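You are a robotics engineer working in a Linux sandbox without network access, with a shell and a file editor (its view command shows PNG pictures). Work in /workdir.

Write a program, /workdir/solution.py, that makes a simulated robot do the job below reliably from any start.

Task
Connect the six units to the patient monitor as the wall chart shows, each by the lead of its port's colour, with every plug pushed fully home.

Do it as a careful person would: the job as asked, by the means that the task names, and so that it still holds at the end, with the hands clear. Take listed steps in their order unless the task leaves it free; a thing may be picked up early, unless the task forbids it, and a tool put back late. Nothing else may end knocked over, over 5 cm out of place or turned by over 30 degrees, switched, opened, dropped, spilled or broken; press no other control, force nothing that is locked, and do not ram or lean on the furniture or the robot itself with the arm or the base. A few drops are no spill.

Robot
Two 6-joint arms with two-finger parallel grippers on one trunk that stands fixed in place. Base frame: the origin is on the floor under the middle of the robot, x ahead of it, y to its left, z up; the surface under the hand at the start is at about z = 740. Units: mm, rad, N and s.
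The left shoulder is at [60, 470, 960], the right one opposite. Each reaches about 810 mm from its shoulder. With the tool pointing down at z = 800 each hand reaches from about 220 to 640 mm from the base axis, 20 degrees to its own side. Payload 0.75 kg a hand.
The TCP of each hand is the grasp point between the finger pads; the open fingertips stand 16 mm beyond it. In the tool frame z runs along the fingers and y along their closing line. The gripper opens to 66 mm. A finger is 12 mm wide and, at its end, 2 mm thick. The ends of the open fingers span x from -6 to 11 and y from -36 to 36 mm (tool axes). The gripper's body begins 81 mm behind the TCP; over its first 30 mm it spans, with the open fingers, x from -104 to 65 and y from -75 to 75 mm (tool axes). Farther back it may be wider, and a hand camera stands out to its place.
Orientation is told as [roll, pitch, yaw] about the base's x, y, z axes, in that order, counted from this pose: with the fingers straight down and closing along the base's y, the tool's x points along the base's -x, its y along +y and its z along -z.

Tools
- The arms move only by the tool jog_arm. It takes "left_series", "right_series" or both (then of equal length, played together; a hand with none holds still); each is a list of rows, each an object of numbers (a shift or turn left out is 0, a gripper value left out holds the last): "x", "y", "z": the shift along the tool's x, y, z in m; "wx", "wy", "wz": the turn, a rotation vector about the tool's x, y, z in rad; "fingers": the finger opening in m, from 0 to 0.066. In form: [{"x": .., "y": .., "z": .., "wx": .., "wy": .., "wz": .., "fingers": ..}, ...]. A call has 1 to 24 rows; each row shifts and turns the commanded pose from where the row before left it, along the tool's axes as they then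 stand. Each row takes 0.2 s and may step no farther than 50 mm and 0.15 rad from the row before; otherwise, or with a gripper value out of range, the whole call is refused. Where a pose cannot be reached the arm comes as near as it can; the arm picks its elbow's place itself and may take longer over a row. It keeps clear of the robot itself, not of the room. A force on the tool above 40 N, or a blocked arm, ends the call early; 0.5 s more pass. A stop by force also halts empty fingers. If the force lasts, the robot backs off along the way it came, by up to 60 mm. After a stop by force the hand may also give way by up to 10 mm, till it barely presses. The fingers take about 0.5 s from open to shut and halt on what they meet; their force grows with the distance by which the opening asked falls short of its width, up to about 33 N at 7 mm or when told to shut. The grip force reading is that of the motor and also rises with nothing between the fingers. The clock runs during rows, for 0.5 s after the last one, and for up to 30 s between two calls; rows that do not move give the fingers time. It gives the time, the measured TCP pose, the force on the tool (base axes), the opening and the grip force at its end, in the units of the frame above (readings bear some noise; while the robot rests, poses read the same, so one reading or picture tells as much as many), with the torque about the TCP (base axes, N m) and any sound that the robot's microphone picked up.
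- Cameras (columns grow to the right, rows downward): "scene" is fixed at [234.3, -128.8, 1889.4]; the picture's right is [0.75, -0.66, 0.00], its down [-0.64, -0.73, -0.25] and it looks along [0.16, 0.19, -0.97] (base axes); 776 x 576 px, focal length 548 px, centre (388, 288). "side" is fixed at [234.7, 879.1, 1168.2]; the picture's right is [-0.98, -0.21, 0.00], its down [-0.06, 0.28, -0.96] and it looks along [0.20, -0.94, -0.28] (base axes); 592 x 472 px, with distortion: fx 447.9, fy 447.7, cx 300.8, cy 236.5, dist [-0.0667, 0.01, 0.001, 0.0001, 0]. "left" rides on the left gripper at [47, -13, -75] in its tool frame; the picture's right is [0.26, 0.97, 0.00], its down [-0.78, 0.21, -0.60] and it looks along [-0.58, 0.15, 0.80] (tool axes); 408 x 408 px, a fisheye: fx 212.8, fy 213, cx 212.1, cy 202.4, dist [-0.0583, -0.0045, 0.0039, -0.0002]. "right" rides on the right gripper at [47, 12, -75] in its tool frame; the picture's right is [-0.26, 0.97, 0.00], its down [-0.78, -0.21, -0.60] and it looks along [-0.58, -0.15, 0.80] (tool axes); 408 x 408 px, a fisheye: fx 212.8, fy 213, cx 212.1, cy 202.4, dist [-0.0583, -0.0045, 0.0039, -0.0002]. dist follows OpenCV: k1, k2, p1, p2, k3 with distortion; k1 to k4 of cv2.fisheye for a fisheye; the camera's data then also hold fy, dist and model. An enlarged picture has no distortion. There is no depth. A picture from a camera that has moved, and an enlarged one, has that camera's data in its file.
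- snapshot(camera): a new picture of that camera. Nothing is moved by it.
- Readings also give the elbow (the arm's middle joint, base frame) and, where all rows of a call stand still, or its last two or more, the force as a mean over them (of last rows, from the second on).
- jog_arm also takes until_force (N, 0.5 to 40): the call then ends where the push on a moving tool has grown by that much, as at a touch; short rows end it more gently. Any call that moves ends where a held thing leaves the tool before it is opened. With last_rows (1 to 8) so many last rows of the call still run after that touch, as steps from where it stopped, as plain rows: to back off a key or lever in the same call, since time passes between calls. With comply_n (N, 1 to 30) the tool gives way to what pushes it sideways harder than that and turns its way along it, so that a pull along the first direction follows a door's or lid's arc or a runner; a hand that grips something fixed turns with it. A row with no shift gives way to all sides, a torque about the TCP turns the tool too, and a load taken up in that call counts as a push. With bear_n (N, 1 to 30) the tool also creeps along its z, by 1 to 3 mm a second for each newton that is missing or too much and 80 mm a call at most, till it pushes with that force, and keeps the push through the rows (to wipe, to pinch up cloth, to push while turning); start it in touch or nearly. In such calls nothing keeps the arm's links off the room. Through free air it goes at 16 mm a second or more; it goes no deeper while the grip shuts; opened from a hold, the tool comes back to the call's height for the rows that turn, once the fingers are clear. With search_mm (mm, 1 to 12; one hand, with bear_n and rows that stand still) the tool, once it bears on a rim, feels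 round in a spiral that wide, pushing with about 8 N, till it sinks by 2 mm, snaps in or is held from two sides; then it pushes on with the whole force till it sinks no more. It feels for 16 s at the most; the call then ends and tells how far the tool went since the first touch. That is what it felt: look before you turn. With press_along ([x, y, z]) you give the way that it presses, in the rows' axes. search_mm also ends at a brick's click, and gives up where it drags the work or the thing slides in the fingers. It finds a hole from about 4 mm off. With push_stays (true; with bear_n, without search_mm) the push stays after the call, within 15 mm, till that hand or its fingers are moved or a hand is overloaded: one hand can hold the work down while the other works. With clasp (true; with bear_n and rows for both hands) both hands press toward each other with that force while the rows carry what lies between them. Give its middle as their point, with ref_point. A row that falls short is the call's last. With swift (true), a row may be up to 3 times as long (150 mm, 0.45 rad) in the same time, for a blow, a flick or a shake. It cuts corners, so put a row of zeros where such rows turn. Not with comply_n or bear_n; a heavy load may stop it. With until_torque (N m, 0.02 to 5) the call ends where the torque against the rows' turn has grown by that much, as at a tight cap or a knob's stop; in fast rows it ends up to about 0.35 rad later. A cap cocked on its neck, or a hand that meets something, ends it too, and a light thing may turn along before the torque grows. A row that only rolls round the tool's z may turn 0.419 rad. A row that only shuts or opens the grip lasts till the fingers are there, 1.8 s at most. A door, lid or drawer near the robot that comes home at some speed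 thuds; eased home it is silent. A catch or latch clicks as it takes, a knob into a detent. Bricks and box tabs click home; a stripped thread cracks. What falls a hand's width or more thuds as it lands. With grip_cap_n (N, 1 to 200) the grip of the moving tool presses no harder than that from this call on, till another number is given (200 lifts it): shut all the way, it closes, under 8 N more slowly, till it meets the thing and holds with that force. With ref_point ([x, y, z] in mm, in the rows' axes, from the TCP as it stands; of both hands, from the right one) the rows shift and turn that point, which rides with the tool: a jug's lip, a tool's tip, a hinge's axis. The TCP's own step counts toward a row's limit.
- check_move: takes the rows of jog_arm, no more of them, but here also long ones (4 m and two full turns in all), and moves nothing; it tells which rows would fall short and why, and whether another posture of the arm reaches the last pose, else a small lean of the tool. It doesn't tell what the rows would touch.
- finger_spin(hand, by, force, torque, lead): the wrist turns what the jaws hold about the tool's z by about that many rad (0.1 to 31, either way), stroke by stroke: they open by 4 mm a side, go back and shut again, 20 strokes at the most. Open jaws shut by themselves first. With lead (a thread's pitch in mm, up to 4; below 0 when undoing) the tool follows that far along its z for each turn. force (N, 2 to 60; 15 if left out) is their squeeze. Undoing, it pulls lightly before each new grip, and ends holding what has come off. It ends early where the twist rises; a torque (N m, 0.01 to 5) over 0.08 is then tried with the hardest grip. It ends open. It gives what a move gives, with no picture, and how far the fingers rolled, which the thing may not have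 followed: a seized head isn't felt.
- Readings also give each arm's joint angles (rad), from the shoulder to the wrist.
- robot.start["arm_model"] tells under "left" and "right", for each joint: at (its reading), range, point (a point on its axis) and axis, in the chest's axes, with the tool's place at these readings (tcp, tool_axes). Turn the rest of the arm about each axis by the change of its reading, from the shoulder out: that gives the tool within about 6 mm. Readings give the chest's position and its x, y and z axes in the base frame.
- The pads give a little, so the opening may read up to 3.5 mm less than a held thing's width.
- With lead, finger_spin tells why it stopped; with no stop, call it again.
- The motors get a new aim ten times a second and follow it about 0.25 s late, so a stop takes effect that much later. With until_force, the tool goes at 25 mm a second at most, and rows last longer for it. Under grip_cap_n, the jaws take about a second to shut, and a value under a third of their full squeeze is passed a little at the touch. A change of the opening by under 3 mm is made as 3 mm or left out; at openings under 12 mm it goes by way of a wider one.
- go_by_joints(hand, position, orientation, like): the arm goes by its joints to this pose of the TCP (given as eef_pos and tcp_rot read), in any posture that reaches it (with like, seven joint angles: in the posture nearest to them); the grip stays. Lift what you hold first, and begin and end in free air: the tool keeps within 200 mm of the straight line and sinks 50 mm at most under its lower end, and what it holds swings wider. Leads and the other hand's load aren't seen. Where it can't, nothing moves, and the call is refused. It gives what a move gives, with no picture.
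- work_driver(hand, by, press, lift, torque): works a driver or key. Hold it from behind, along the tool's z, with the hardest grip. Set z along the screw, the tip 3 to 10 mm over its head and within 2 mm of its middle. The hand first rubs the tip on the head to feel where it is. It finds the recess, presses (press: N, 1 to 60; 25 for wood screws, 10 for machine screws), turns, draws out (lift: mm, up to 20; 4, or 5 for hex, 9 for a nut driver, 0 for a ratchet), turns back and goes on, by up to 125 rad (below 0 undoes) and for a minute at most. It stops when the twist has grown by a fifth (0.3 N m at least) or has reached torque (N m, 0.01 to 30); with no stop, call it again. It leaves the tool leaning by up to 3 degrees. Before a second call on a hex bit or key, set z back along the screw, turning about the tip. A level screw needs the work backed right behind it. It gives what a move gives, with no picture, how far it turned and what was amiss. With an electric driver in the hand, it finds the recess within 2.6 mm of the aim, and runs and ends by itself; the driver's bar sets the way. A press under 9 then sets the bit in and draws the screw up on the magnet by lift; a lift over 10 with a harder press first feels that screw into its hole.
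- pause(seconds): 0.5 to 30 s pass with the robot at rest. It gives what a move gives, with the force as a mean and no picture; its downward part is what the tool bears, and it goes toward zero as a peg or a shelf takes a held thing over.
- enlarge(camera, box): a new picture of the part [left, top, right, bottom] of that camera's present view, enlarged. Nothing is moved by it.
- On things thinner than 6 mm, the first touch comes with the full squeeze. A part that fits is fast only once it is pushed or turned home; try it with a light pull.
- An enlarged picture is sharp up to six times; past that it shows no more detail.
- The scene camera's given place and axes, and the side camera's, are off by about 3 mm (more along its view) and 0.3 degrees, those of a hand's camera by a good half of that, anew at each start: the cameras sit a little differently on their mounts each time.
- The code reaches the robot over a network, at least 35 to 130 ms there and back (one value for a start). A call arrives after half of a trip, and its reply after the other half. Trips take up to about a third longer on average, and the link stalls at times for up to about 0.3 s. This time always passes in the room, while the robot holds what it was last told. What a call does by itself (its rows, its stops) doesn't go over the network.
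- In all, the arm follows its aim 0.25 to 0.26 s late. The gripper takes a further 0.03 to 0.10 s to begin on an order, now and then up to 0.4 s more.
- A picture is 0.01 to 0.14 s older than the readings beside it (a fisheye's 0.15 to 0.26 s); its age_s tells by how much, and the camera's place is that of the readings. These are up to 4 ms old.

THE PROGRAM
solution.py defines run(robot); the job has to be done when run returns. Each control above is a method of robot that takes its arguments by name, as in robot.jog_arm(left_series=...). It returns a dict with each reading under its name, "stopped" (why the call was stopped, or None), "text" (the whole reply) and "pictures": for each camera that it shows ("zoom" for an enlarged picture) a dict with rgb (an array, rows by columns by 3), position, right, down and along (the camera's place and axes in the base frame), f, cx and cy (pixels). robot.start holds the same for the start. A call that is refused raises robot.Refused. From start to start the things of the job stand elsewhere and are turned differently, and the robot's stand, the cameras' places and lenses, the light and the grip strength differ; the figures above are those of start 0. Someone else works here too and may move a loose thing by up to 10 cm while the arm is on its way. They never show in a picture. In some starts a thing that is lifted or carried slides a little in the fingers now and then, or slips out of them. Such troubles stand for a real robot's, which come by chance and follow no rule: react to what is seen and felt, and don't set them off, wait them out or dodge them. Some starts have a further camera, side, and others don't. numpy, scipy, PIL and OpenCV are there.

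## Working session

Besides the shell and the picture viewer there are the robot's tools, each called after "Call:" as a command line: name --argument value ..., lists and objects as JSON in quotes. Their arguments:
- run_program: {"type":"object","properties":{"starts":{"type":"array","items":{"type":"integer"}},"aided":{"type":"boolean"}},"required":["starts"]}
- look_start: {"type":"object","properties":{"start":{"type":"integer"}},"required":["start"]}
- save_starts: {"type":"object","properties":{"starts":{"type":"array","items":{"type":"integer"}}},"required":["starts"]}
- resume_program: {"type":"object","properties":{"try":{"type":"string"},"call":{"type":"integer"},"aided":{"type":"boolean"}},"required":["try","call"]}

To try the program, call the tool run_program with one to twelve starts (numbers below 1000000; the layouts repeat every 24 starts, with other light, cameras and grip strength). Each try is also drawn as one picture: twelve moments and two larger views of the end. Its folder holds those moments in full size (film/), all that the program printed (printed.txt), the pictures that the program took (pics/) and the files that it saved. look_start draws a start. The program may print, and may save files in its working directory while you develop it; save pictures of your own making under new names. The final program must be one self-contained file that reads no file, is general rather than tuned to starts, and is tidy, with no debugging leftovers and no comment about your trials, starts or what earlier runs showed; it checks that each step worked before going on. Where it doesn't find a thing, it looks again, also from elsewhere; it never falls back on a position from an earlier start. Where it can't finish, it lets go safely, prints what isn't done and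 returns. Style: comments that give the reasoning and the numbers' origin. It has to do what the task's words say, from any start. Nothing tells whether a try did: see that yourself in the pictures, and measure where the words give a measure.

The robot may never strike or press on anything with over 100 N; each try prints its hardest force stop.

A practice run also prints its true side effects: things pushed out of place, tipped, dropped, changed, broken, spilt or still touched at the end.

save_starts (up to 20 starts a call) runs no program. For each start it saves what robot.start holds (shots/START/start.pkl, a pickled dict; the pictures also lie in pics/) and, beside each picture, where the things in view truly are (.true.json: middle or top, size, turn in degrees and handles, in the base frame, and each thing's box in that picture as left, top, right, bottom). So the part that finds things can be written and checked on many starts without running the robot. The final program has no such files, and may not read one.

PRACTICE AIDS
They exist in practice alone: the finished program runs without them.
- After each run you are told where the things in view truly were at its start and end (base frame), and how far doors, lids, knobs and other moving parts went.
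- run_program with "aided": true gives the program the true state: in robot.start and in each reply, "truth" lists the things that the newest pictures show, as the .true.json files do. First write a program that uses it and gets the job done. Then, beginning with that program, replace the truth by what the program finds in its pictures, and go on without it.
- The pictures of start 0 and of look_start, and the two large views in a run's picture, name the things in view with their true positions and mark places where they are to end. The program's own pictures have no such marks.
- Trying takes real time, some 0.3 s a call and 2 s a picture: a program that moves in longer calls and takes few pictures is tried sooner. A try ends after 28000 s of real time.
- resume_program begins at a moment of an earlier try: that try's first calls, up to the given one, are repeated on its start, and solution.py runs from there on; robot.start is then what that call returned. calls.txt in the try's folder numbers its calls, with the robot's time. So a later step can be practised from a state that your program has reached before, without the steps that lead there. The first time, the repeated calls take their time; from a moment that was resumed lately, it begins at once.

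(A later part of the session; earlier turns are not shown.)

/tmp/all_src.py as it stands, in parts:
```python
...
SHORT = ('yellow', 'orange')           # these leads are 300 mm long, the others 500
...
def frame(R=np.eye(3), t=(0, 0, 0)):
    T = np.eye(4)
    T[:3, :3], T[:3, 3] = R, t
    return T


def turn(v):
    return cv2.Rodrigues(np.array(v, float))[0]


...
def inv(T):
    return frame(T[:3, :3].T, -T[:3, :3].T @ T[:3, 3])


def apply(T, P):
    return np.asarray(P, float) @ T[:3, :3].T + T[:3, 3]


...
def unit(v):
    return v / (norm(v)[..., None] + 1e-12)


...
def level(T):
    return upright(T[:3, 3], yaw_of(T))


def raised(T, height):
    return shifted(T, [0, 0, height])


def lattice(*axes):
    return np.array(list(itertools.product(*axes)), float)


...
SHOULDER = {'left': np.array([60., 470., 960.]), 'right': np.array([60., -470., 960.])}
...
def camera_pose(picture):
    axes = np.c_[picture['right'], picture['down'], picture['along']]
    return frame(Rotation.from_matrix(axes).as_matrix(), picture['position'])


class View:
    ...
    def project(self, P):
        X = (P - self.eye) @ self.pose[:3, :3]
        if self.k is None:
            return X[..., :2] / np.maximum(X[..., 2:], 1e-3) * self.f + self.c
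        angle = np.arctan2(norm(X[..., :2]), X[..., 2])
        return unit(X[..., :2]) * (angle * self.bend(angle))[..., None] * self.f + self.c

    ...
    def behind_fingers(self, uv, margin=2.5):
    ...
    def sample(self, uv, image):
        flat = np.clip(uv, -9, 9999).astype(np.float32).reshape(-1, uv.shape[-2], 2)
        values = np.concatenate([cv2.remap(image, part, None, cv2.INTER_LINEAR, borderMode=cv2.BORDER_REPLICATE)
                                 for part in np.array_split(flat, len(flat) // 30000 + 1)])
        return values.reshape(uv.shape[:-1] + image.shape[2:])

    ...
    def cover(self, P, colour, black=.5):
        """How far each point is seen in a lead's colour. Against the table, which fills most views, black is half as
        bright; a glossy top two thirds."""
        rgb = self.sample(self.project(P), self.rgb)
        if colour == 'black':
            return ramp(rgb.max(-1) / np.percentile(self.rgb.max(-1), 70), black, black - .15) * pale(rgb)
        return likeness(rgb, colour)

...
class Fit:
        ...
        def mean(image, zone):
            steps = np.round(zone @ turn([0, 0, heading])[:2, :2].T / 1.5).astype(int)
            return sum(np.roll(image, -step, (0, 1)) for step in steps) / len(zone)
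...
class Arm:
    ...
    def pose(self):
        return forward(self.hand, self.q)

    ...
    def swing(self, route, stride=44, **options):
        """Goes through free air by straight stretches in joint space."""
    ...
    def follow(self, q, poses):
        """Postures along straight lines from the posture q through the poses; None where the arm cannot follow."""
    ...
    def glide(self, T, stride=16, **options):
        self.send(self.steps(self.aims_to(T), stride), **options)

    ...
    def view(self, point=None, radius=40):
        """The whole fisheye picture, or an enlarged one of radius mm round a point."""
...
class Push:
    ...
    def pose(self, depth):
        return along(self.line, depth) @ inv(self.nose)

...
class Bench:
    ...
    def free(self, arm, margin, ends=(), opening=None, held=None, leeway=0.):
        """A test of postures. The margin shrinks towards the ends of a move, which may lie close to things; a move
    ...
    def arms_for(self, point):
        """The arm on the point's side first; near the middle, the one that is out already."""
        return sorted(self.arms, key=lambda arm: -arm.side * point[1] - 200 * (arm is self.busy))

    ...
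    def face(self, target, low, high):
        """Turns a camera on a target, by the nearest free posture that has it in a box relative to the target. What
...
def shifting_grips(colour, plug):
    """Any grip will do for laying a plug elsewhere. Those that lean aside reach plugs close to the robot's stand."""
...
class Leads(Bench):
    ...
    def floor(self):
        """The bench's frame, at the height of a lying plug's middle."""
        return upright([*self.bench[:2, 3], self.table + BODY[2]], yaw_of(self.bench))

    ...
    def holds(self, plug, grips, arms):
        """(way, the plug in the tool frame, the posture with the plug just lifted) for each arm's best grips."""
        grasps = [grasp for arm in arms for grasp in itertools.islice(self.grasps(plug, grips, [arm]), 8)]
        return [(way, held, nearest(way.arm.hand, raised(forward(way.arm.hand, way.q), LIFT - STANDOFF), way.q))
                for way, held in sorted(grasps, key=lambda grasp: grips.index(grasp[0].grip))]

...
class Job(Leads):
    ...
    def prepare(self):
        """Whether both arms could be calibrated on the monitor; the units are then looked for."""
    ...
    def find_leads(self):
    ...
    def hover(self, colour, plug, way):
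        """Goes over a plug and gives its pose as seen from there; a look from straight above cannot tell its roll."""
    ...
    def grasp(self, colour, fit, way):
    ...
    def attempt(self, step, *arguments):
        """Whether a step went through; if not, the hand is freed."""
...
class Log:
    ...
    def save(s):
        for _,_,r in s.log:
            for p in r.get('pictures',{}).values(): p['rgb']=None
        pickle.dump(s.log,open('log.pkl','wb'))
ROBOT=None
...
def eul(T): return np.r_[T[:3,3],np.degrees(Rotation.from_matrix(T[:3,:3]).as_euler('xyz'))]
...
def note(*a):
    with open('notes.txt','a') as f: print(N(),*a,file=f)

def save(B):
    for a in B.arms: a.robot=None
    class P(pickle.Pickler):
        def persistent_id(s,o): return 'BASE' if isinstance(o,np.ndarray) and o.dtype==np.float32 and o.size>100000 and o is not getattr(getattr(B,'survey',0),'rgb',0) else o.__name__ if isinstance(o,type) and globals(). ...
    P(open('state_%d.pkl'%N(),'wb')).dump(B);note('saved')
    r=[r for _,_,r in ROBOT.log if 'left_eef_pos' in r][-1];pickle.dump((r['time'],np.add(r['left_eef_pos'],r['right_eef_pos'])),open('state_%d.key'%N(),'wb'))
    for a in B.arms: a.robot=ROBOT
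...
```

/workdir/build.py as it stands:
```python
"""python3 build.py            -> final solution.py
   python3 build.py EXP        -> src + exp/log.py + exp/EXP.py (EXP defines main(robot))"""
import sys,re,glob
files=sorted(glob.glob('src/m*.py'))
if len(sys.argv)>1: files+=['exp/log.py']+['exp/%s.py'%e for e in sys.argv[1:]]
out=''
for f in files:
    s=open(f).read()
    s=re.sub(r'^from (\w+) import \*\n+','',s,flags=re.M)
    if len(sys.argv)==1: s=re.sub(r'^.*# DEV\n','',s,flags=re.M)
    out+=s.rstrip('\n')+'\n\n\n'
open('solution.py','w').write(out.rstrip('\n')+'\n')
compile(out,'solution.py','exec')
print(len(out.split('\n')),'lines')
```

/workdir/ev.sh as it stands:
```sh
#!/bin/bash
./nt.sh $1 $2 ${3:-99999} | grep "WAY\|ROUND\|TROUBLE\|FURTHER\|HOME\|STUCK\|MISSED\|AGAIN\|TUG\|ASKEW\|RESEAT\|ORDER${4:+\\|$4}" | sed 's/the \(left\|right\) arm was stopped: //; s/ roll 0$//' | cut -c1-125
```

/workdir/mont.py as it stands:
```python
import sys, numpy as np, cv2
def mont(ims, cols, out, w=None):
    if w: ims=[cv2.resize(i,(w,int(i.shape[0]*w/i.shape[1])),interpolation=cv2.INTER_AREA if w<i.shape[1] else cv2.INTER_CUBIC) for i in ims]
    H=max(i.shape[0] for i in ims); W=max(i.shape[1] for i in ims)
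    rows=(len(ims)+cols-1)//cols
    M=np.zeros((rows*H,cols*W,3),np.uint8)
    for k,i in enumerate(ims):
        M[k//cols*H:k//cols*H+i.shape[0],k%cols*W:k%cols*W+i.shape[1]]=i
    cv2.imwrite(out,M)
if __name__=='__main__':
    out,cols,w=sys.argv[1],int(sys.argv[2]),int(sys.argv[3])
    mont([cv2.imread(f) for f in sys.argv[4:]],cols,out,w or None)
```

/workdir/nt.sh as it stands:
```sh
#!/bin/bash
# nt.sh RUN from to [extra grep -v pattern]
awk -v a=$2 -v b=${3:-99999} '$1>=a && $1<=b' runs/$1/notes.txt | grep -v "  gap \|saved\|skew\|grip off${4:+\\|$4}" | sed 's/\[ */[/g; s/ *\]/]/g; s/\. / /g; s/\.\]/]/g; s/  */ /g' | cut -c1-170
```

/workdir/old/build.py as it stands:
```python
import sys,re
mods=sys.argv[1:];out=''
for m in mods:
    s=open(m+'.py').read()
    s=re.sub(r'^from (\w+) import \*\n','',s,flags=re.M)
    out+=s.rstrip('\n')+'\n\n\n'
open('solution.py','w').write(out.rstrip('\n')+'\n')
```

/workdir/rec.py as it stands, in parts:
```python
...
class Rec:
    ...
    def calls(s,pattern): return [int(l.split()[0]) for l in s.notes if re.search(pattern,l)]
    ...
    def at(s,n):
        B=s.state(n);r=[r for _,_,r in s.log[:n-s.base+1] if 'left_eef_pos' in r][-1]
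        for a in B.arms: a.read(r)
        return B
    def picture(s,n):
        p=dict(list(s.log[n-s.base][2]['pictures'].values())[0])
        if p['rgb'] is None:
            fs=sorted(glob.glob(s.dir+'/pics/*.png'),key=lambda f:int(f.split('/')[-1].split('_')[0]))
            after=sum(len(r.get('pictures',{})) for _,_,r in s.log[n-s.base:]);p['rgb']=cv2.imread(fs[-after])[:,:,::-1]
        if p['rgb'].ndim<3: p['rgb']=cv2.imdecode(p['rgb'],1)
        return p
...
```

```bash
cd /workdir && cat > exp/e15.py <<'EOF'
def peek(P):
    for cam,h in (('scene',130),('side',130)):
        c=ROBOT.start['pictures'].get(cam)
        if c:
            X=apply(inv(camera_pose(c)),P);u,v=X[:2]/X[2]*c['f']+[c['cx'],c['cy']];h=260*c['f']/X[2]
            H,W=c['rgb'].shape[:2];h=min(h,H/2-2);u=np.clip(u,h+1,W-h-1);v=np.clip(v,h+1,H-h-1)
            ROBOT.enlarge(camera=cam,box=[int(u-h),int(v-h),int(u+h),int(v+h)])
def up_to(B,arm,tool,t):
    out=unit((t-SHOULDER[arm.hand])*[1,1,0])
    for a in (0,.2,.4,.6,.8,1.):
        T=frame(turn(a*np.cross(out,[0,0,1]))@tool[:3,:3],t)
        p=arm.follow(arm.q,[T])
        if p and B.free(arm,0,[arm.q])(np.array(p)).all():
            arm.swing(p,stride=30,rest=4);note('at',t.round(),a);return
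    note('cannot',t.round())
def main(robot):
    s=int(os.getcwd().split('start')[-1]);colour={2:'yellow',14:'yellow',6:'yellow'}.get(s%24,'orange')
    B=Job(robot);B.prepare();B.find_leads()
    for c in SHORT:
        m=np.mean([apply(T,[-60,0,0]) for T in B.loose[c]],0)
        B.face(m,[-130,-40,190],[-60,40,240]).view(m,100);note('loop',c)
    save(B)
    plug=sorted(B.loose[colour],key=lambda T:-T[0,3])[(s//24)%2]
    way=B.holds(plug,[g for g in shifting_grips(colour,plug) if not g.flipped],B.arms_for(plug[:3,3]))[0][0];arm=way.arm
    note('ROUND',colour,eul(plug).round(),arm.hand,np.round(way.grip))
    B.task=colour,'monitor';B.grasp(colour,B.hover(colour,plug,way),way)
    tool=arm.pose;F=B.floor();d=level(plug)[:3,0]
    def safe(t):
        p=apply(inv(F),t);p[0]=np.clip(p[0],-220,-140);return apply(F,p)
    arm.glide(raised(tool,20))
    for i in (1,2,3,4):
        up_to(B,arm,tool,safe(tool[:3,3]+[0,0,80*i]-d*30*i));peek(arm.pose[:3,3]*[1,1,0]+[0,0,860])
    t=arm.pose[:3,3]
    up_to(B,arm,tool,safe(t+d*220));peek(arm.pose[:3,3]*[1,1,0]+[0,0,860])
    up_to(B,arm,tool,safe(t+d*260-[0,0,150]));peek(arm.pose[:3,3]*[1,1,0]+[0,0,860])
    up_to(B,arm,tool,safe(t+d*330-[0,0,290]));peek(arm.pose[:3,3]*[1,1,0]+[0,0,860])
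    B.attempt(B.inspect,arm,colour)
EOF
python3 build.py common e15
```

```text
2463 lines
```

Call:
run_program --starts '[2,26,9,33,62,134,70,142]'

```text
start 2: the program ran to its end; ended at 195 s after 107 calls; force stops 0; side effects: pm yellow lead b is still touched; picture: runs/044_start2/film.png
truly, at the start (base frame, mm): red lead middle [306.0, 110.0, 743.0]; red plug middle [221.0, 225.0, 747.0], turned 27.0 degrees; red plug middle [262.0, 246.0, 747.0], turned 27.0 degrees; blue lead middle [335.0, 248.0, 743.0]; blue plug middle [304.0, 372.0, 747.0], turned 4.0 degrees; blue plug middle [350.0, 375.0, 747.0], turned 4.0 degrees; yellow lead middle [370.0, -204.0, 746.0]; yellow plug middle [279.0, -154.0, 747.0], turned 47.0 degrees; yellow plug middle [326.0, -105.0, 747.0], turned 37.0 degrees; orange lead middle [427.0, 49.0, 743.0]; orange plug middle [383.0, -45.0, 747.0], turned 168.0 degrees; orange plug middle [428.0, -54.0, 747.0], turned 168.0 degrees; green lead middle [407.0, -306.0, 744.0]; green plug middle [343.0, -418.0, 747.0], turned 163.0 degrees; green plug middle [390.0, -437.0, 747.0], turned 165.0 degrees; black lead middle [389.0, -240.0, 745.0]
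truly, at the end (base frame, mm): red lead middle [306.0, 110.0, 743.0]; red plug middle [221.0, 225.0, 747.0], turned 27.0 degrees; red plug middle [262.0, 246.0, 747.0], turned 27.0 degrees; blue lead middle [335.0, 248.0, 743.0]; blue plug middle [304.0, 372.0, 747.0], turned 4.0 degrees; blue plug middle [350.0, 375.0, 747.0], turned 4.0 degrees; yellow lead middle [248.0, -38.0, 730.0]; yellow plug middle [205.0, -57.0, 598.0], turned 40.0 degrees; yellow plug middle [269.0, 74.0, 771.0], turned 37.0 degrees; orange lead middle [427.0, 49.0, 743.0]; orange plug middle [383.0, -45.0, 747.0], turned 168.0 degrees; orange plug middle [428.0, -54.0, 747.0], turned 168.0 degrees; green lead middle [407.0, -307.0, 744.0]; green plug middle [344.0, -418.0, 747.0], turned 161.0 degrees; green plug middle [390.0, -437.0, 747.0], turned 165.0 degrees; black lead middle [391.0, -240.0, 744.0]
calls 107 real 291 s, in calls 225 s

start 26: the program ran to its end; ended at 220 s after 111 calls; force stops 0; side effects: pm yellow lead a is still touched; picture: runs/044_start26/film.png
truly, at the start (base frame, mm): red lead middle [306.0, 110.0, 743.0]; red plug middle [221.0, 225.0, 747.0], turned 27.0 degrees; red plug middle [262.0, 246.0, 747.0], turned 27.0 degrees; blue lead middle [335.0, 248.0, 743.0]; blue plug middle [304.0, 372.0, 747.0], turned 4.0 degrees; blue plug middle [350.0, 375.0, 747.0], turned 4.0 degrees; yellow lead middle [370.0, -203.0, 746.0]; yellow plug middle [279.0, -154.0, 747.0], turned 47.0 degrees; yellow plug middle [326.0, -105.0, 747.0], turned 37.0 degrees; orange lead middle [427.0, 49.0, 743.0]; orange plug middle [383.0, -45.0, 747.0], turned 168.0 degrees; orange plug middle [428.0, -54.0, 747.0], turned 168.0 degrees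; green lead middle [407.0, -306.0, 744.0]; green plug middle [343.0, -418.0, 747.0], turned 163.0 degrees; green plug middle [390.0, -437.0, 747.0], turned 165.0 degrees; black lead middle [389.0, -240.0, 745.0]
truly, at the end (base frame, mm): red lead middle [306.0, 110.0, 743.0]; red plug middle [221.0, 225.0, 747.0], turned 27.0 degrees; red plug middle [262.0, 246.0, 747.0], turned 27.0 degrees; blue lead middle [335.0, 248.0, 743.0]; blue plug middle [304.0, 372.0, 747.0], turned 4.0 degrees; blue plug middle [350.0, 375.0, 747.0], turned 4.0 degrees; yellow lead middle [300.0, -106.0, 753.0]; yellow plug middle [276.0, 17.0, 780.0], turned 46.0 degrees; yellow plug middle [406.0, -179.0, 747.0], turned -102.0 degrees; orange lead middle [427.0, 49.0, 743.0]; orange plug middle [383.0, -45.0, 747.0], turned 168.0 degrees; orange plug middle [428.0, -54.0, 747.0], turned 168.0 degrees; green lead middle [414.0, -308.0, 744.0]; green plug middle [346.0, -417.0, 747.0], turned 155.0 degrees; green plug middle [390.0, -437.0, 747.0], turned 165.0 degrees; black lead middle [394.0, -245.0, 753.0]
calls 111 real 333 s, in calls 261 s

start 9: the program ran to its end; ended at 228 s after 113 calls; force stops 0; side effects: pm orange lead b is still touched; picture: runs/044_start9/film.png
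truly, at the start (base frame, mm): red lead middle [293.0, 111.0, 743.0]; red plug middle [212.0, 201.0, 747.0], turned 16.0 degrees; red plug middle [256.0, 213.0, 747.0], turned 16.0 degrees; blue lead middle [347.0, 138.0, 773.0]; blue plug middle [312.0, 239.0, 747.0], turned 0.0 degrees; blue plug middle [358.0, 239.0, 747.0], turned 0.0 degrees; yellow lead middle [320.0, -78.0, 743.0]; yellow plug middle [274.0, 14.0, 747.0], turned 14.0 degrees; yellow plug middle [319.0, 25.0, 747.0], turned 14.0 degrees; orange lead middle [398.0, 74.0, 744.0]; orange plug middle [421.0, -27.0, 747.0], turned -154.0 degrees; orange plug middle [462.0, -7.0, 747.0], turned -154.0 degrees; green lead middle [371.0, -320.0, 743.0]; green plug middle [366.0, -450.0, 747.0], turned -172.0 degrees; green plug middle [412.0, -443.0, 747.0], turned -172.0 degrees; black lead middle [463.0, -177.0, 743.0]
truly, at the end (base frame, mm): red lead middle [293.0, 111.0, 743.0]; red plug middle [212.0, 201.0, 747.0], turned 16.0 degrees; red plug middle [256.0, 213.0, 747.0], turned 16.0 degrees; blue lead middle [332.0, 137.0, 774.0]; blue plug middle [312.0, 239.0, 747.0], turned -6.0 degrees; blue plug middle [358.0, 237.0, 747.0], turned -10.0 degrees; yellow lead middle [320.0, -78.0, 743.0]; yellow plug middle [274.0, 14.0, 747.0], turned 14.0 degrees; yellow plug middle [319.0, 25.0, 747.0], turned 14.0 degrees; orange lead middle [363.0, -141.0, 751.0]; orange plug middle [423.0, -212.0, 747.0], turned -127.0 degrees; orange plug middle [414.0, -226.0, 771.0], turned -154.0 degrees; green lead middle [371.0, -320.0, 743.0]; green plug middle [366.0, -450.0, 747.0], turned -172.0 degrees; green plug middle [412.0, -443.0, 747.0], turned -172.0 degrees; black lead middle [463.0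, -177.0, 743.0]
calls 113 real 341 s, in calls 270 s

start 33: the program ran to its end; ended at 222 s after 112 calls; force stops 0; side effects: pm orange lead a is still touched; picture: runs/044_start33/film.png
truly, at the start (base frame, mm): red lead middle [293.0, 111.0, 743.0]; red plug middle [212.0, 201.0, 747.0], turned 16.0 degrees; red plug middle [256.0, 213.0, 747.0], turned 16.0 degrees; blue lead middle [347.0, 138.0, 773.0]; blue plug middle [312.0, 239.0, 747.0], turned 0.0 degrees; blue plug middle [358.0, 238.0, 747.0], turned 0.0 degrees; yellow lead middle [320.0, -78.0, 743.0]; yellow plug middle [274.0, 14.0, 747.0], turned 14.0 degrees; yellow plug middle [319.0, 25.0, 747.0], turned 14.0 degrees; orange lead middle [398.0, 74.0, 744.0]; orange plug middle [421.0, -27.0, 747.0], turned -154.0 degrees; orange plug middle [462.0, -7.0, 747.0], turned -154.0 degrees; green lead middle [371.0, -320.0, 743.0]; green plug middle [366.0, -450.0, 747.0], turned -172.0 degrees; green plug middle [412.0, -443.0, 747.0], turned -172.0 degrees; black lead middle [463.0, -177.0, 743.0]
truly, at the end (base frame, mm): red lead middle [293.0, 111.0, 743.0]; red plug middle [212.0, 201.0, 747.0], turned 16.0 degrees; red plug middle [256.0, 213.0, 747.0], turned 16.0 degrees; blue lead middle [348.0, 137.0, 773.0]; blue plug middle [312.0, 239.0, 747.0], turned -1.0 degrees; blue plug middle [358.0, 238.0, 747.0], turned 0.0 degrees; yellow lead middle [320.0, -78.0, 743.0]; yellow plug middle [274.0, 14.0, 747.0], turned 14.0 degrees; yellow plug middle [319.0, 25.0, 747.0], turned 14.0 degrees; orange lead middle [354.0, -101.0, 812.0]; orange plug middle [397.0, -179.0, 919.0], turned -154.0 degrees; orange plug middle [424.0, -1.0, 750.0],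 turned 48.0 degrees; green lead middle [371.0, -320.0, 743.0]; green plug middle [366.0, -450.0, 747.0], turned -172.0 degrees; green plug middle [412.0, -443.0, 747.0], turned -172.0 degrees; black lead middle [463.0, -177.0, 743.0]
calls 112 real 304 s, in calls 240 s

start 62: the program ran to its end; ended at 206 s after 108 calls; force stops 0; side effects: pm yellow lead b is still touched; picture: runs/044_start62/film.png
truly, at the start (base frame, mm): red lead middle [248.0, 255.0, 743.0]; red plug middle [248.0, 398.0, 747.0], turned -9.0 degrees; red plug middle [294.0, 390.0, 747.0], turned -9.0 degrees; blue lead middle [449.0, 233.0, 743.0]; blue plug middle [384.0, 343.0, 747.0], turned 20.0 degrees; blue plug middle [427.0, 359.0, 747.0], turned 20.0 degrees; yellow lead middle [333.0, -136.0, 744.0]; yellow plug middle [318.0, -28.0, 747.0], turned -5.0 degrees; yellow plug middle [384.0, -47.0, 747.0], turned -12.0 degrees; orange lead middle [430.0, -3.0, 743.0]; orange plug middle [438.0, -106.0, 747.0], turned -162.0 degrees; orange plug middle [482.0, -92.0, 747.0], turned -162.0 degrees; green lead middle [351.0, -186.0, 745.0]; green plug middle [362.0, -308.0, 747.0], turned -153.0 degrees; green plug middle [403.0, -310.0, 747.0], turned -171.0 degrees; black lead middle [444.0, -237.0, 745.0]
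truly, at the end (base frame, mm): red lead middle [248.0, 255.0, 743.0]; blue lead middle [449.0, 233.0, 743.0]; blue plug middle [384.0, 343.0, 747.0], turned 20.0 degrees; blue plug middle [427.0, 359.0, 747.0], turned 20.0 degrees; yellow lead middle [390.0, 17.0, 753.0]; yellow plug middle [350.0, -114.0, 751.0], turned 154.0 degrees; yellow plug middle [350.0, 137.0, 776.0], turned -12.0 degrees; orange lead middle [430.0, -3.0, 743.0]; orange plug middle [438.0, -106.0, 747.0], turned -162.0 degrees; orange plug middle [482.0, -92.0, 747.0], turned -162.0 degrees; green lead middle [384.0, -142.0, 745.0]; green plug middle [359.0, -257.0, 747.0], turned -171.0 degrees; green plug middle [413.0, -280.0, 747.0], turned -178.0 degrees; black lead middle [453.0, -225.0, 744.0]; black plug middle [495.0, -356.0, 747.0], turned -148.0 degrees; black plug middle [543.0, -343.0, 747.0], turned -145.0 degrees
calls 108 real 321 s, in calls 245 s

start 134: the program ran to its end; ended at 212 s after 113 calls; force stops 0; side effects: pm yellow lead a is still touched; picture: runs/044_start134/film.png
truly, at the start (base frame, mm): red lead middle [248.0, 255.0, 743.0]; red plug middle [248.0, 398.0, 747.0], turned -9.0 degrees; red plug middle [294.0, 390.0, 747.0], turned -9.0 degrees; blue lead middle [449.0, 233.0, 743.0]; blue plug middle [384.0, 343.0, 747.0], turned 20.0 degrees; blue plug middle [427.0, 359.0, 747.0], turned 20.0 degrees; yellow lead middle [333.0, -136.0, 744.0]; yellow plug middle [318.0, -28.0, 747.0], turned -5.0 degrees; yellow plug middle [384.0, -47.0, 747.0], turned -12.0 degrees; orange lead middle [430.0, -3.0, 743.0]; orange plug middle [438.0, -106.0, 747.0], turned -162.0 degrees; orange plug middle [482.0, -92.0,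 747.0], turned -162.0 degrees; green lead middle [351.0, -186.0, 745.0]; green plug middle [362.0, -308.0, 747.0], turned -153.0 degrees; green plug middle [403.0, -310.0, 747.0], turned -171.0 degrees; black lead middle [444.0, -237.0, 745.0]
truly, at the end (base frame, mm): red lead middle [248.0, 255.0, 743.0]; red plug middle [248.0, 398.0, 747.0], turned -9.0 degrees; red plug middle [294.0, 390.0, 747.0], turned -9.0 degrees; blue lead middle [449.0, 233.0, 743.0]; blue plug middle [384.0, 343.0, 747.0], turned 20.0 degrees; blue plug middle [427.0, 359.0, 747.0], turned 20.0 degrees; yellow lead middle [319.0, 44.0, 745.0]; yellow plug middle [338.0, 189.0, 778.0], turned -6.0 degrees; yellow plug middle [390.0, -89.0, 747.0], turned -151.0 degrees; orange lead middle [430.0, -3.0, 743.0]; orange plug middle [438.0, -106.0, 747.0], turned -162.0 degrees; orange plug middle [482.0, -92.0, 747.0], turned -162.0 degrees; green lead middle [381.0, -139.0, 743.0]; green plug middle [366.0, -269.0, 747.0], turned -176.0 degrees; green plug middle [416.0, -262.0, 747.0], turned -178.0 degrees; black lead middle [455.0, -225.0, 744.0]
calls 113 real 323 s, in calls 238 s

start 70: the program ran to its end; ended at 198 s after 107 calls; force stops 0; side effects: pm orange lead b is still touched; picture: runs/044_start70/film.png
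truly, at the start (base frame, mm): red lead middle [357.0, 277.0, 744.0]; red plug middle [253.0, 376.0, 747.0], turned 37.0 degrees; red plug middle [290.0, 401.0, 747.0], turned 33.0 degrees; blue lead middle [368.0, 415.0, 743.0]; blue plug middle [319.0, 533.0, 747.0], turned 12.0 degrees; blue plug middle [364.0, 543.0, 747.0], turned 12.0 degrees; yellow lead middle [326.0, 105.0, 743.0]; yellow plug middle [317.0, 208.0, 747.0], turned -8.0 degrees; yellow plug middle [363.0, 201.0, 747.0], turned -8.0 degrees; orange lead middle [399.0, 263.0, 743.0]; orange plug middle [430.0, 166.0, 747.0], turned -149.0 degrees; orange plug middle [471.0, 188.0, 747.0], turned -148.0 degrees; green lead middle [375.0, -13.0, 743.0]; green plug middle [357.0, -142.0, 747.0], turned -178.0 degrees; green plug middle [403.0, -140.0, 747.0], turned -178.0 degrees; black lead middle [437.0, -123.0, 743.0]
truly, at the end (base frame, mm): red lead middle [341.0, 271.0, 755.0]; red plug middle [239.0, 365.0, 749.0], turned 15.0 degrees; red plug middle [269.0, 397.0, 749.0], turned 9.0 degrees; blue lead middle [368.0, 415.0, 743.0]; blue plug middle [319.0, 533.0, 747.0], turned 12.0 degrees; blue plug middle [364.0, 543.0, 747.0], turned 12.0 degrees; yellow lead middle [320.0, 105.0, 743.0]; yellow plug middle [317.0, 208.0, 747.0], turned -8.0 degrees; yellow plug middle [361.0, 201.0, 747.0], turned -15.0 degrees; orange lead middle [476.0, 63.0, 756.0]; orange plug middle [381.0, 126.0, 750.0], turned -11.0 degrees; orange plug middle [462.0, -42.0, 784.0], turned -141.0 degrees; green lead middle [375.0, -13.0, 743.0]; green plug middle [357.0, -142.0, 747.0], turned -178.0 degrees; green plug middle [403.0, -140.0, 747.0], turned -178.0 degrees; black lead middle [437.0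, -123.0, 743.0]
calls 107 real 308 s, in calls 240 s

start 142: the program ran to its end; ended at 196 s after 107 calls; force stops 0; side effects: pm orange lead a is still touched; picture: runs/044_start142/film.png
truly, at the start (base frame, mm): red lead middle [357.0, 277.0, 744.0]; red plug middle [253.0, 376.0, 747.0], turned 37.0 degrees; red plug middle [290.0, 401.0, 747.0], turned 33.0 degrees; blue lead middle [368.0, 415.0, 743.0]; blue plug middle [319.0, 533.0, 747.0], turned 12.0 degrees; blue plug middle [364.0, 543.0, 747.0], turned 12.0 degrees; yellow lead middle [326.0, 105.0, 743.0]; yellow plug middle [317.0, 208.0, 747.0], turned -8.0 degrees; yellow plug middle [363.0, 201.0, 747.0], turned -8.0 degrees; orange lead middle [399.0, 263.0, 743.0]; orange plug middle [430.0, 166.0, 747.0], turned -149.0 degrees; orange plug middle [471.0, 188.0, 747.0], turned -148.0 degrees; green lead middle [375.0, -13.0, 743.0]; green plug middle [357.0, -142.0, 747.0], turned -178.0 degrees; green plug middle [403.0, -140.0, 747.0], turned -178.0 degrees; black lead middle [437.0, -123.0, 743.0]
truly, at the end (base frame, mm): red lead middle [340.0, 271.0, 755.0]; red plug middle [240.0, 367.0, 749.0], turned 6.0 degrees; red plug middle [272.0, 399.0, 749.0], turned 8.0 degrees; blue lead middle [368.0, 415.0, 743.0]; blue plug middle [319.0, 533.0, 747.0], turned 12.0 degrees; blue plug middle [364.0, 543.0, 747.0], turned 12.0 degrees; yellow lead middle [326.0, 105.0, 743.0]; yellow plug middle [317.0, 208.0, 747.0], turned -8.0 degrees; yellow plug middle [362.0, 201.0, 747.0], turned -6.0 degrees; orange lead middle [400.0, 67.0, 752.0]; orange plug middle [454.0, -45.0, 780.0], turned -148.0 degrees; orange plug middle [507.0, 116.0, 747.0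], turned -86.0 degrees; green lead middle [375.0, -13.0, 743.0]; green plug middle [357.0, -142.0, 747.0], turned -178.0 degrees; green plug middle [403.0, -140.0, 747.0], turned -178.0 degrees; black lead middle [437.0, -123.0, 743.0]
calls 107 real 287 s, in calls 225 s
```

```bash
cd /workdir && cat > t52.py <<'EOF'
from rec import *
ims=[]
for s in eval(sys.argv[2]):
    R=Rec('%s_start%d'%(sys.argv[1],s));cam='side' if 'side' in R.log[0][2]['pictures'] else 'scene'
    print(s,[l for l in R.notes if re.search('ROUND|cannot|in hand',l)])
    for n,(m,k,r) in enumerate(R.log):
        if m=='enlarge' and k['camera']==cam:
            im=cv2.resize(R.picture(n)['rgb'][:,:,::-1],(250,250),interpolation=cv2.INTER_AREA);cv2.putText(im,'%d'%s,(4,14),0,.5,(0,255,255),1);ims.append(im)
mont(ims,int(sys.argv[3]),'v/a.png')
EOF
python3 t52.py 044 "[2,26,9,33,62,134,70,142]" 7
```

```text
2 ['78 ROUND yellow [ 334. -112.  744.    1.    2.  128.] right [20.  0.  0.  6.]', '107 in hand 110 0.96 [-0.   1.  -0.3 -0.6 -1.2  0.2] 16.6']
26 ['81 ROUND yellow [ 286. -159.  745.   -3.    3.  136.] right [20.  0.  0.  6.]', '111 in hand 108 0.96 [ 0.3  0.3 -0.   0.3 -0.6  0.2] 16.8']
9 ['83 ROUND orange [463.   5. 747.  -1.   0. -64.] right [ 0.  0. 28.  6.]', '113 in hand 108 0.96 [ 0.   0.2 -2.5 12.8 -0.5  0.2] 17.7']
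33 ['80 ROUND orange [421. -16. 748.  -1.   0. -64.] left [20.  0.  0.  6.]', '109 cannot [ 409. -230.  791.]', '112 in hand 108 0.96 [ 0.3 -0.   0.  -0.  -0.3 -0.2] 16.8']
62 ['79 ROUND yellow [378. -55. 743.   5.  -1.  79.] right [20.  0.  0.  6.]', '108 in hand 103 0.90 [-0.5  0.   0.1  0.4  0.3 -0. ] 16.8']
134 ['83 ROUND yellow [312. -38. 741.   2.   0.  85.] right [20.  0.  0.  6.]', '113 in hand 93 0.82 [-0.1  0.2  0.4 -0.3  0.1  0.5] 16.8']
70 ['77 ROUND orange [464. 194. 749.  -2.   1. -58.] left [ 0.  0. 28.  6.]', '107 in hand 101 0.66 [ 0.4  0.3 -3.3 12.2 -3.2 -2.2] 17.6']
142 ['77 ROUND orange [424. 172. 746.  -4.   1. -59.] left [20.  0.  0.  6.]', '107 in hand 104 0.91 [ 0.8 -0.5  0.1 -0.3  0.   0.2] 16.8']
```

View /workdir/v/a.png

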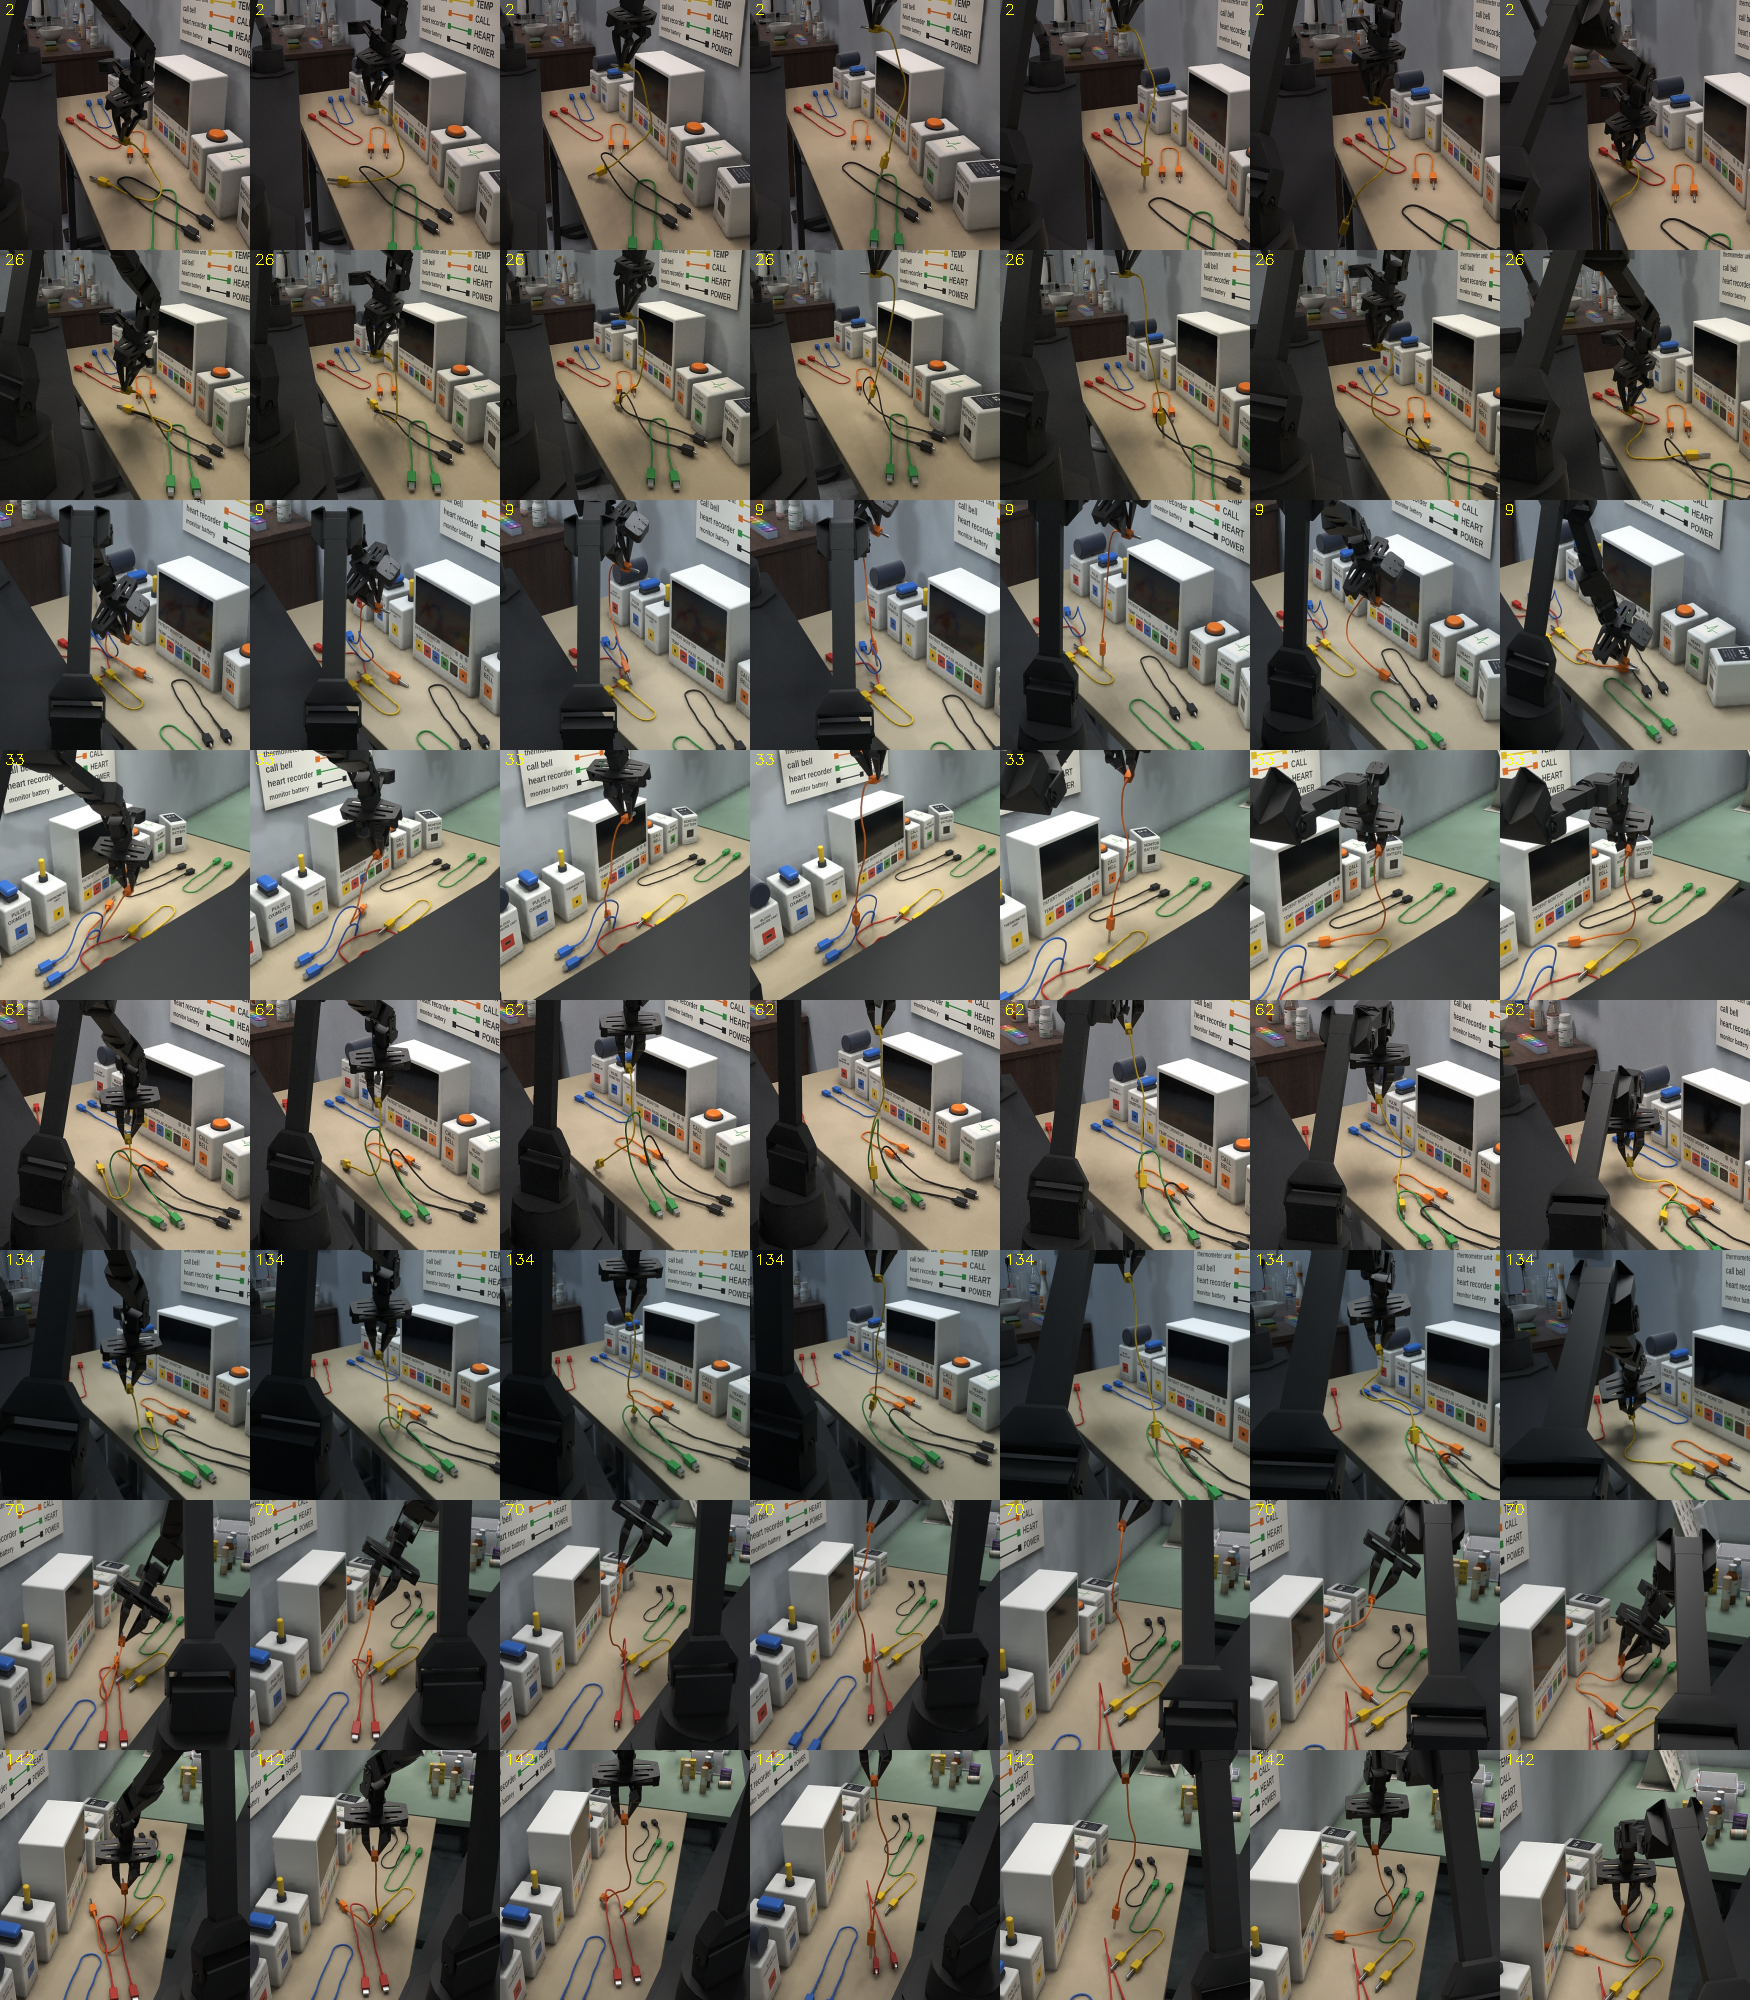

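```bash
cd /workdir; cat > t53.py <<'EOF'
from rec import *
def comps(v,B,c):
    m=level(B.loose[c][0]);m[:3,3]=np.mean([apply(T,[-60,0,0]) for T in B.loose[c]],0);m[2,3]=B.table+4
    P=apply(m,lattice(np.r_[-100:100:.7],np.r_[-80:80:.7],[0]).reshape(286,-1,3))
    uv=v.project(P);cov=v.cover(P,c)
    n,lab,st,_=cv2.connectedComponentsWithStats(np.uint8((cov>.4)|v.behind_fingers(uv)))
    im=(255*np.clip(v.sample(uv,v.rgb)[:,:,::-1]/235,0,1)**.8).astype(np.uint8)
    cols=np.array([[0,0,0],[0,255,255],[255,0,255],[255,255,0],[0,255,0],[255,128,128]],np.uint8)
    im2=cols[np.where(lab>0,(lab-1)%5+1,0)]
    return np.hstack([im,im2]),sorted(st[1:,4].tolist())[::-1][:5]
ims=[]
for s in [2,26,9,33,62,134,70,142]:
    R=Rec('044_start%d'%s)
    for c in SHORT:
        n=R.calls('loop '+c)[0];B=R.at(n+5);v=R.view(n)
        im,a=comps(v,B,c);print(s,c,a)
        if c=={2:'yellow',14:'yellow'}.get(s%24,'orange'): ims.append(im)
mont(ims,4,'v/a.png')
EOF
python3 t53.py
```

```text
2 yellow [10440, 1833]
2 orange [5432, 2307]
26 yellow [8212, 1869]
26 orange [11554, 1114]
9 yellow [11320, 2087]
9 orange [8480, 3134, 1006]
33 yellow [13490]
33 orange [8032, 3084, 560]
62 yellow [5162, 3688, 1960]
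62 orange [10266, 414]
134 yellow [6455, 2140, 941]
134 orange [10798, 29]
70 yellow [5692, 5378, 179]
70 orange [3894, 3061, 2637, 690]
142 yellow [11082, 503]
142 orange [3698, 3016, 2616, 509]
```

View /workdir/v/a.png

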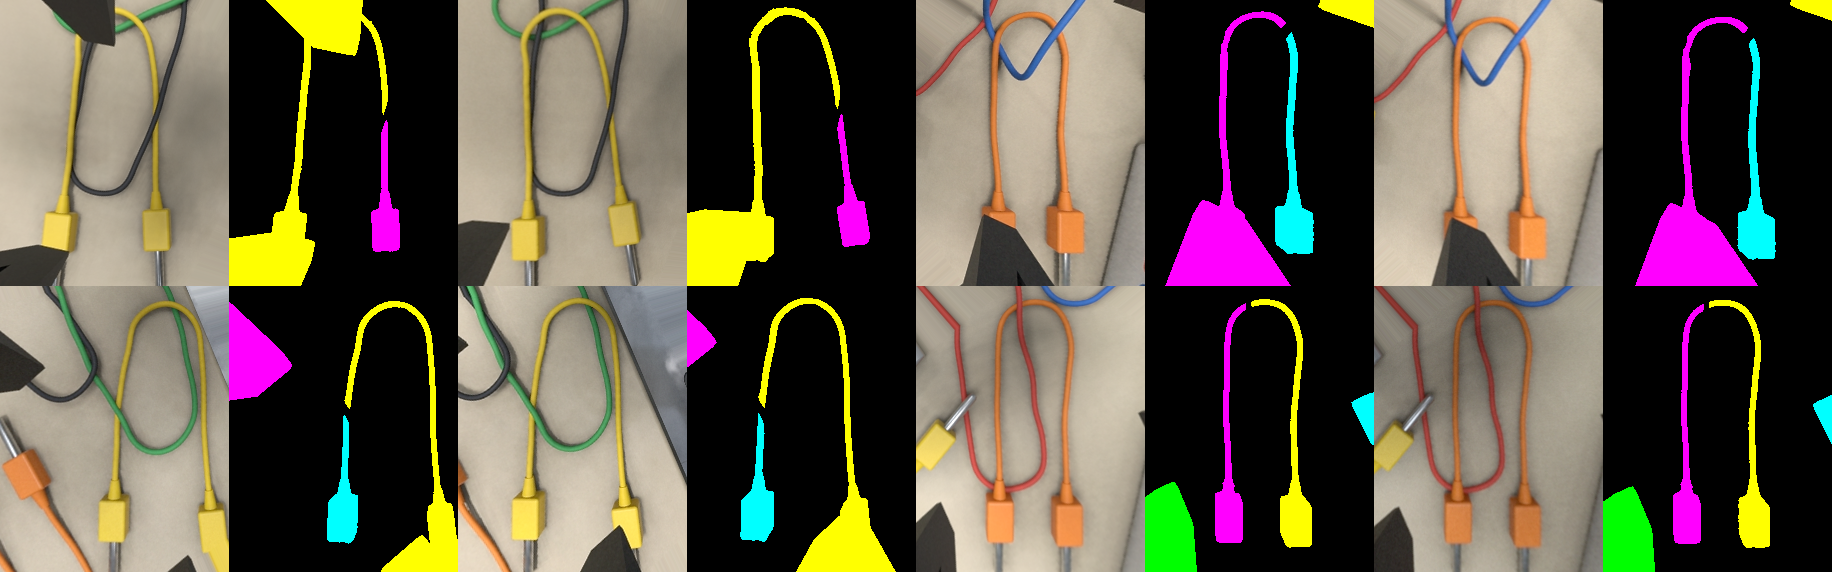

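```bash
cd /workdir && python3 - <<'EOF'
from rec import *
for s in (133,143,126,137):
    R=Rec('043_start%d'%s);print(s,[i for i,(n,k,r) in enumerate(R.log) if n=='snapshot'][4:32])
EOF
./nt.sh 043_start133 72 445 | grep "fit green" | cut -c1-80; ./ev.sh 043_start126 0 2000 | grep -i "green\|ORDER"; ./ev.sh 043_start137 0 2000 | grep -i "green\|ORDER"
```

```text
133 [71, 73, 89, 169, 217, 255, 324, 367, 400, 433, 437, 440, 472, 539, 542, 546, 550, 554, 616, 619, 622, 625, 628, 631, 633, 636, 695, 698]
143 [76, 182, 203, 224, 228, 232, 236, 255, 273, 277, 281, 285, 305, 367, 369, 371, 414, 453, 492, 517, 523, 527, 571, 608, 641, 669, 673, 676]
126 [70, 72, 87, 174, 250, 287, 343, 390, 395, 399, 425, 462, 493, 496, 499, 529, 567, 569, 585, 587, 591, 595, 599, 603, 631, 635, 639, 643]
137 [77, 79, 95, 209, 213, 264, 291, 340, 400, 402, 404, 406, 409, 413, 418, 422, 445, 497, 500, 524, 550, 574, 618, 621, 626, 631, 635, 661]
74 fit green 116 1.00 [478, -446, 747, -2, -1, -117]
74 fit green 113 0.97 [519, -467, 748, -1, -1, -117]
90 fit green 139 0.97 [532, -470, 747, -1, -3, -76]
91 fit green 88 0.99 [356, -453, 747, 0, -2, -111]
434 fit green 95 0.96 [540, -293, 743, -69, 1, -25]
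434 fit green 32 0.00 [490, -284, 748, 0, 1, 153]
441 fit green 110 0.94 [378, -287, 742, -64, 5, -49]
73 ROUND green off [399 -392 748 -3 1 -115] right [20 0 0 6] [279 -373 -75]
169 ORDER ('orange', 'yellow', 'black', 'green', 'blue', 'red')
500 ROUND green monitor [377 -175 749 16 -19 -97] right [20 0 0 6] [321 -82 -97] 
502 ROUND green monitor [377 -179 748 1 4 -86] right [20 0 0 6] [322 -57 -66] 
530 WAY green monitor [334 -90 746 -7 -2 -89] left [45 0 0 1] 
558 HOME green monitor [14.8 0.6 -0.4]
570 TROUBLE the green plug lies out of reach
588 TROUBLE the green plug lies out of reach
603 TUG green [284 -128 745 93 0 -142] [323 -88 747 0 0 -110] right [20 1 0 2] [402 -111 747 0 0 -110]
632 TROUBLE the green plug lies out of reach
647 TUG green [372 -145 745 86 -2 -119] [395 -95 747 0 0 80] right [20 0 0 2] [338 -32 747 0 0 80]
675 WAY green green [333 -85 743 -3 2 -96] right [25 0 0 1] 
704 HOME green green [16.9 0.1 -0.9]
80 ROUND green off [396 -608 746 -3 0 -126] right [20 0 0 6] [276 -597 -86]
203 ORDER ('orange', 'yellow', 'blue', 'red', 'black', 'green')
905 WAY green monitor [371 -582 746 -1 1 -48] right [45 0 0 1] 
932 HOME green monitor [14 0.7 -0.6]
948 ROUND green green [307 -359 742 87 1 -123] right [20 1 -90 6] [340 -332 -103] 
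979 WAY green green [340 -329 747 -5 0 -117] right [25 0 0 1] 
982 ROUND green green [338 -329 749 70 -2 -117] right [20 0 -90 6] [284 -264 -117] 
1017 WAY green green [306 -266 746 2 -1 -113] right [25 0 0 1] 
1048 HOME green green [16.2 0.1 -1]
```

```bash
cd /workdir && OMP_NUM_THREADS=1 python3 mo.py .8 4 "043_start133:[(89,91,-300),(367,368,-300),(400,401,-250),(433,441,-250),(472,474,-150),(539,554,-150)]" "043_start126:[(87,89,-300),(425,428,-300),(462,464,-250),(493,500,-250),(529,530,-200),(567,570,-200)]" "043_start137:[(95,97,-300),(820,840,-300),(900,905,-300),(940,948,-200)]"
```

```text
(no output)
```

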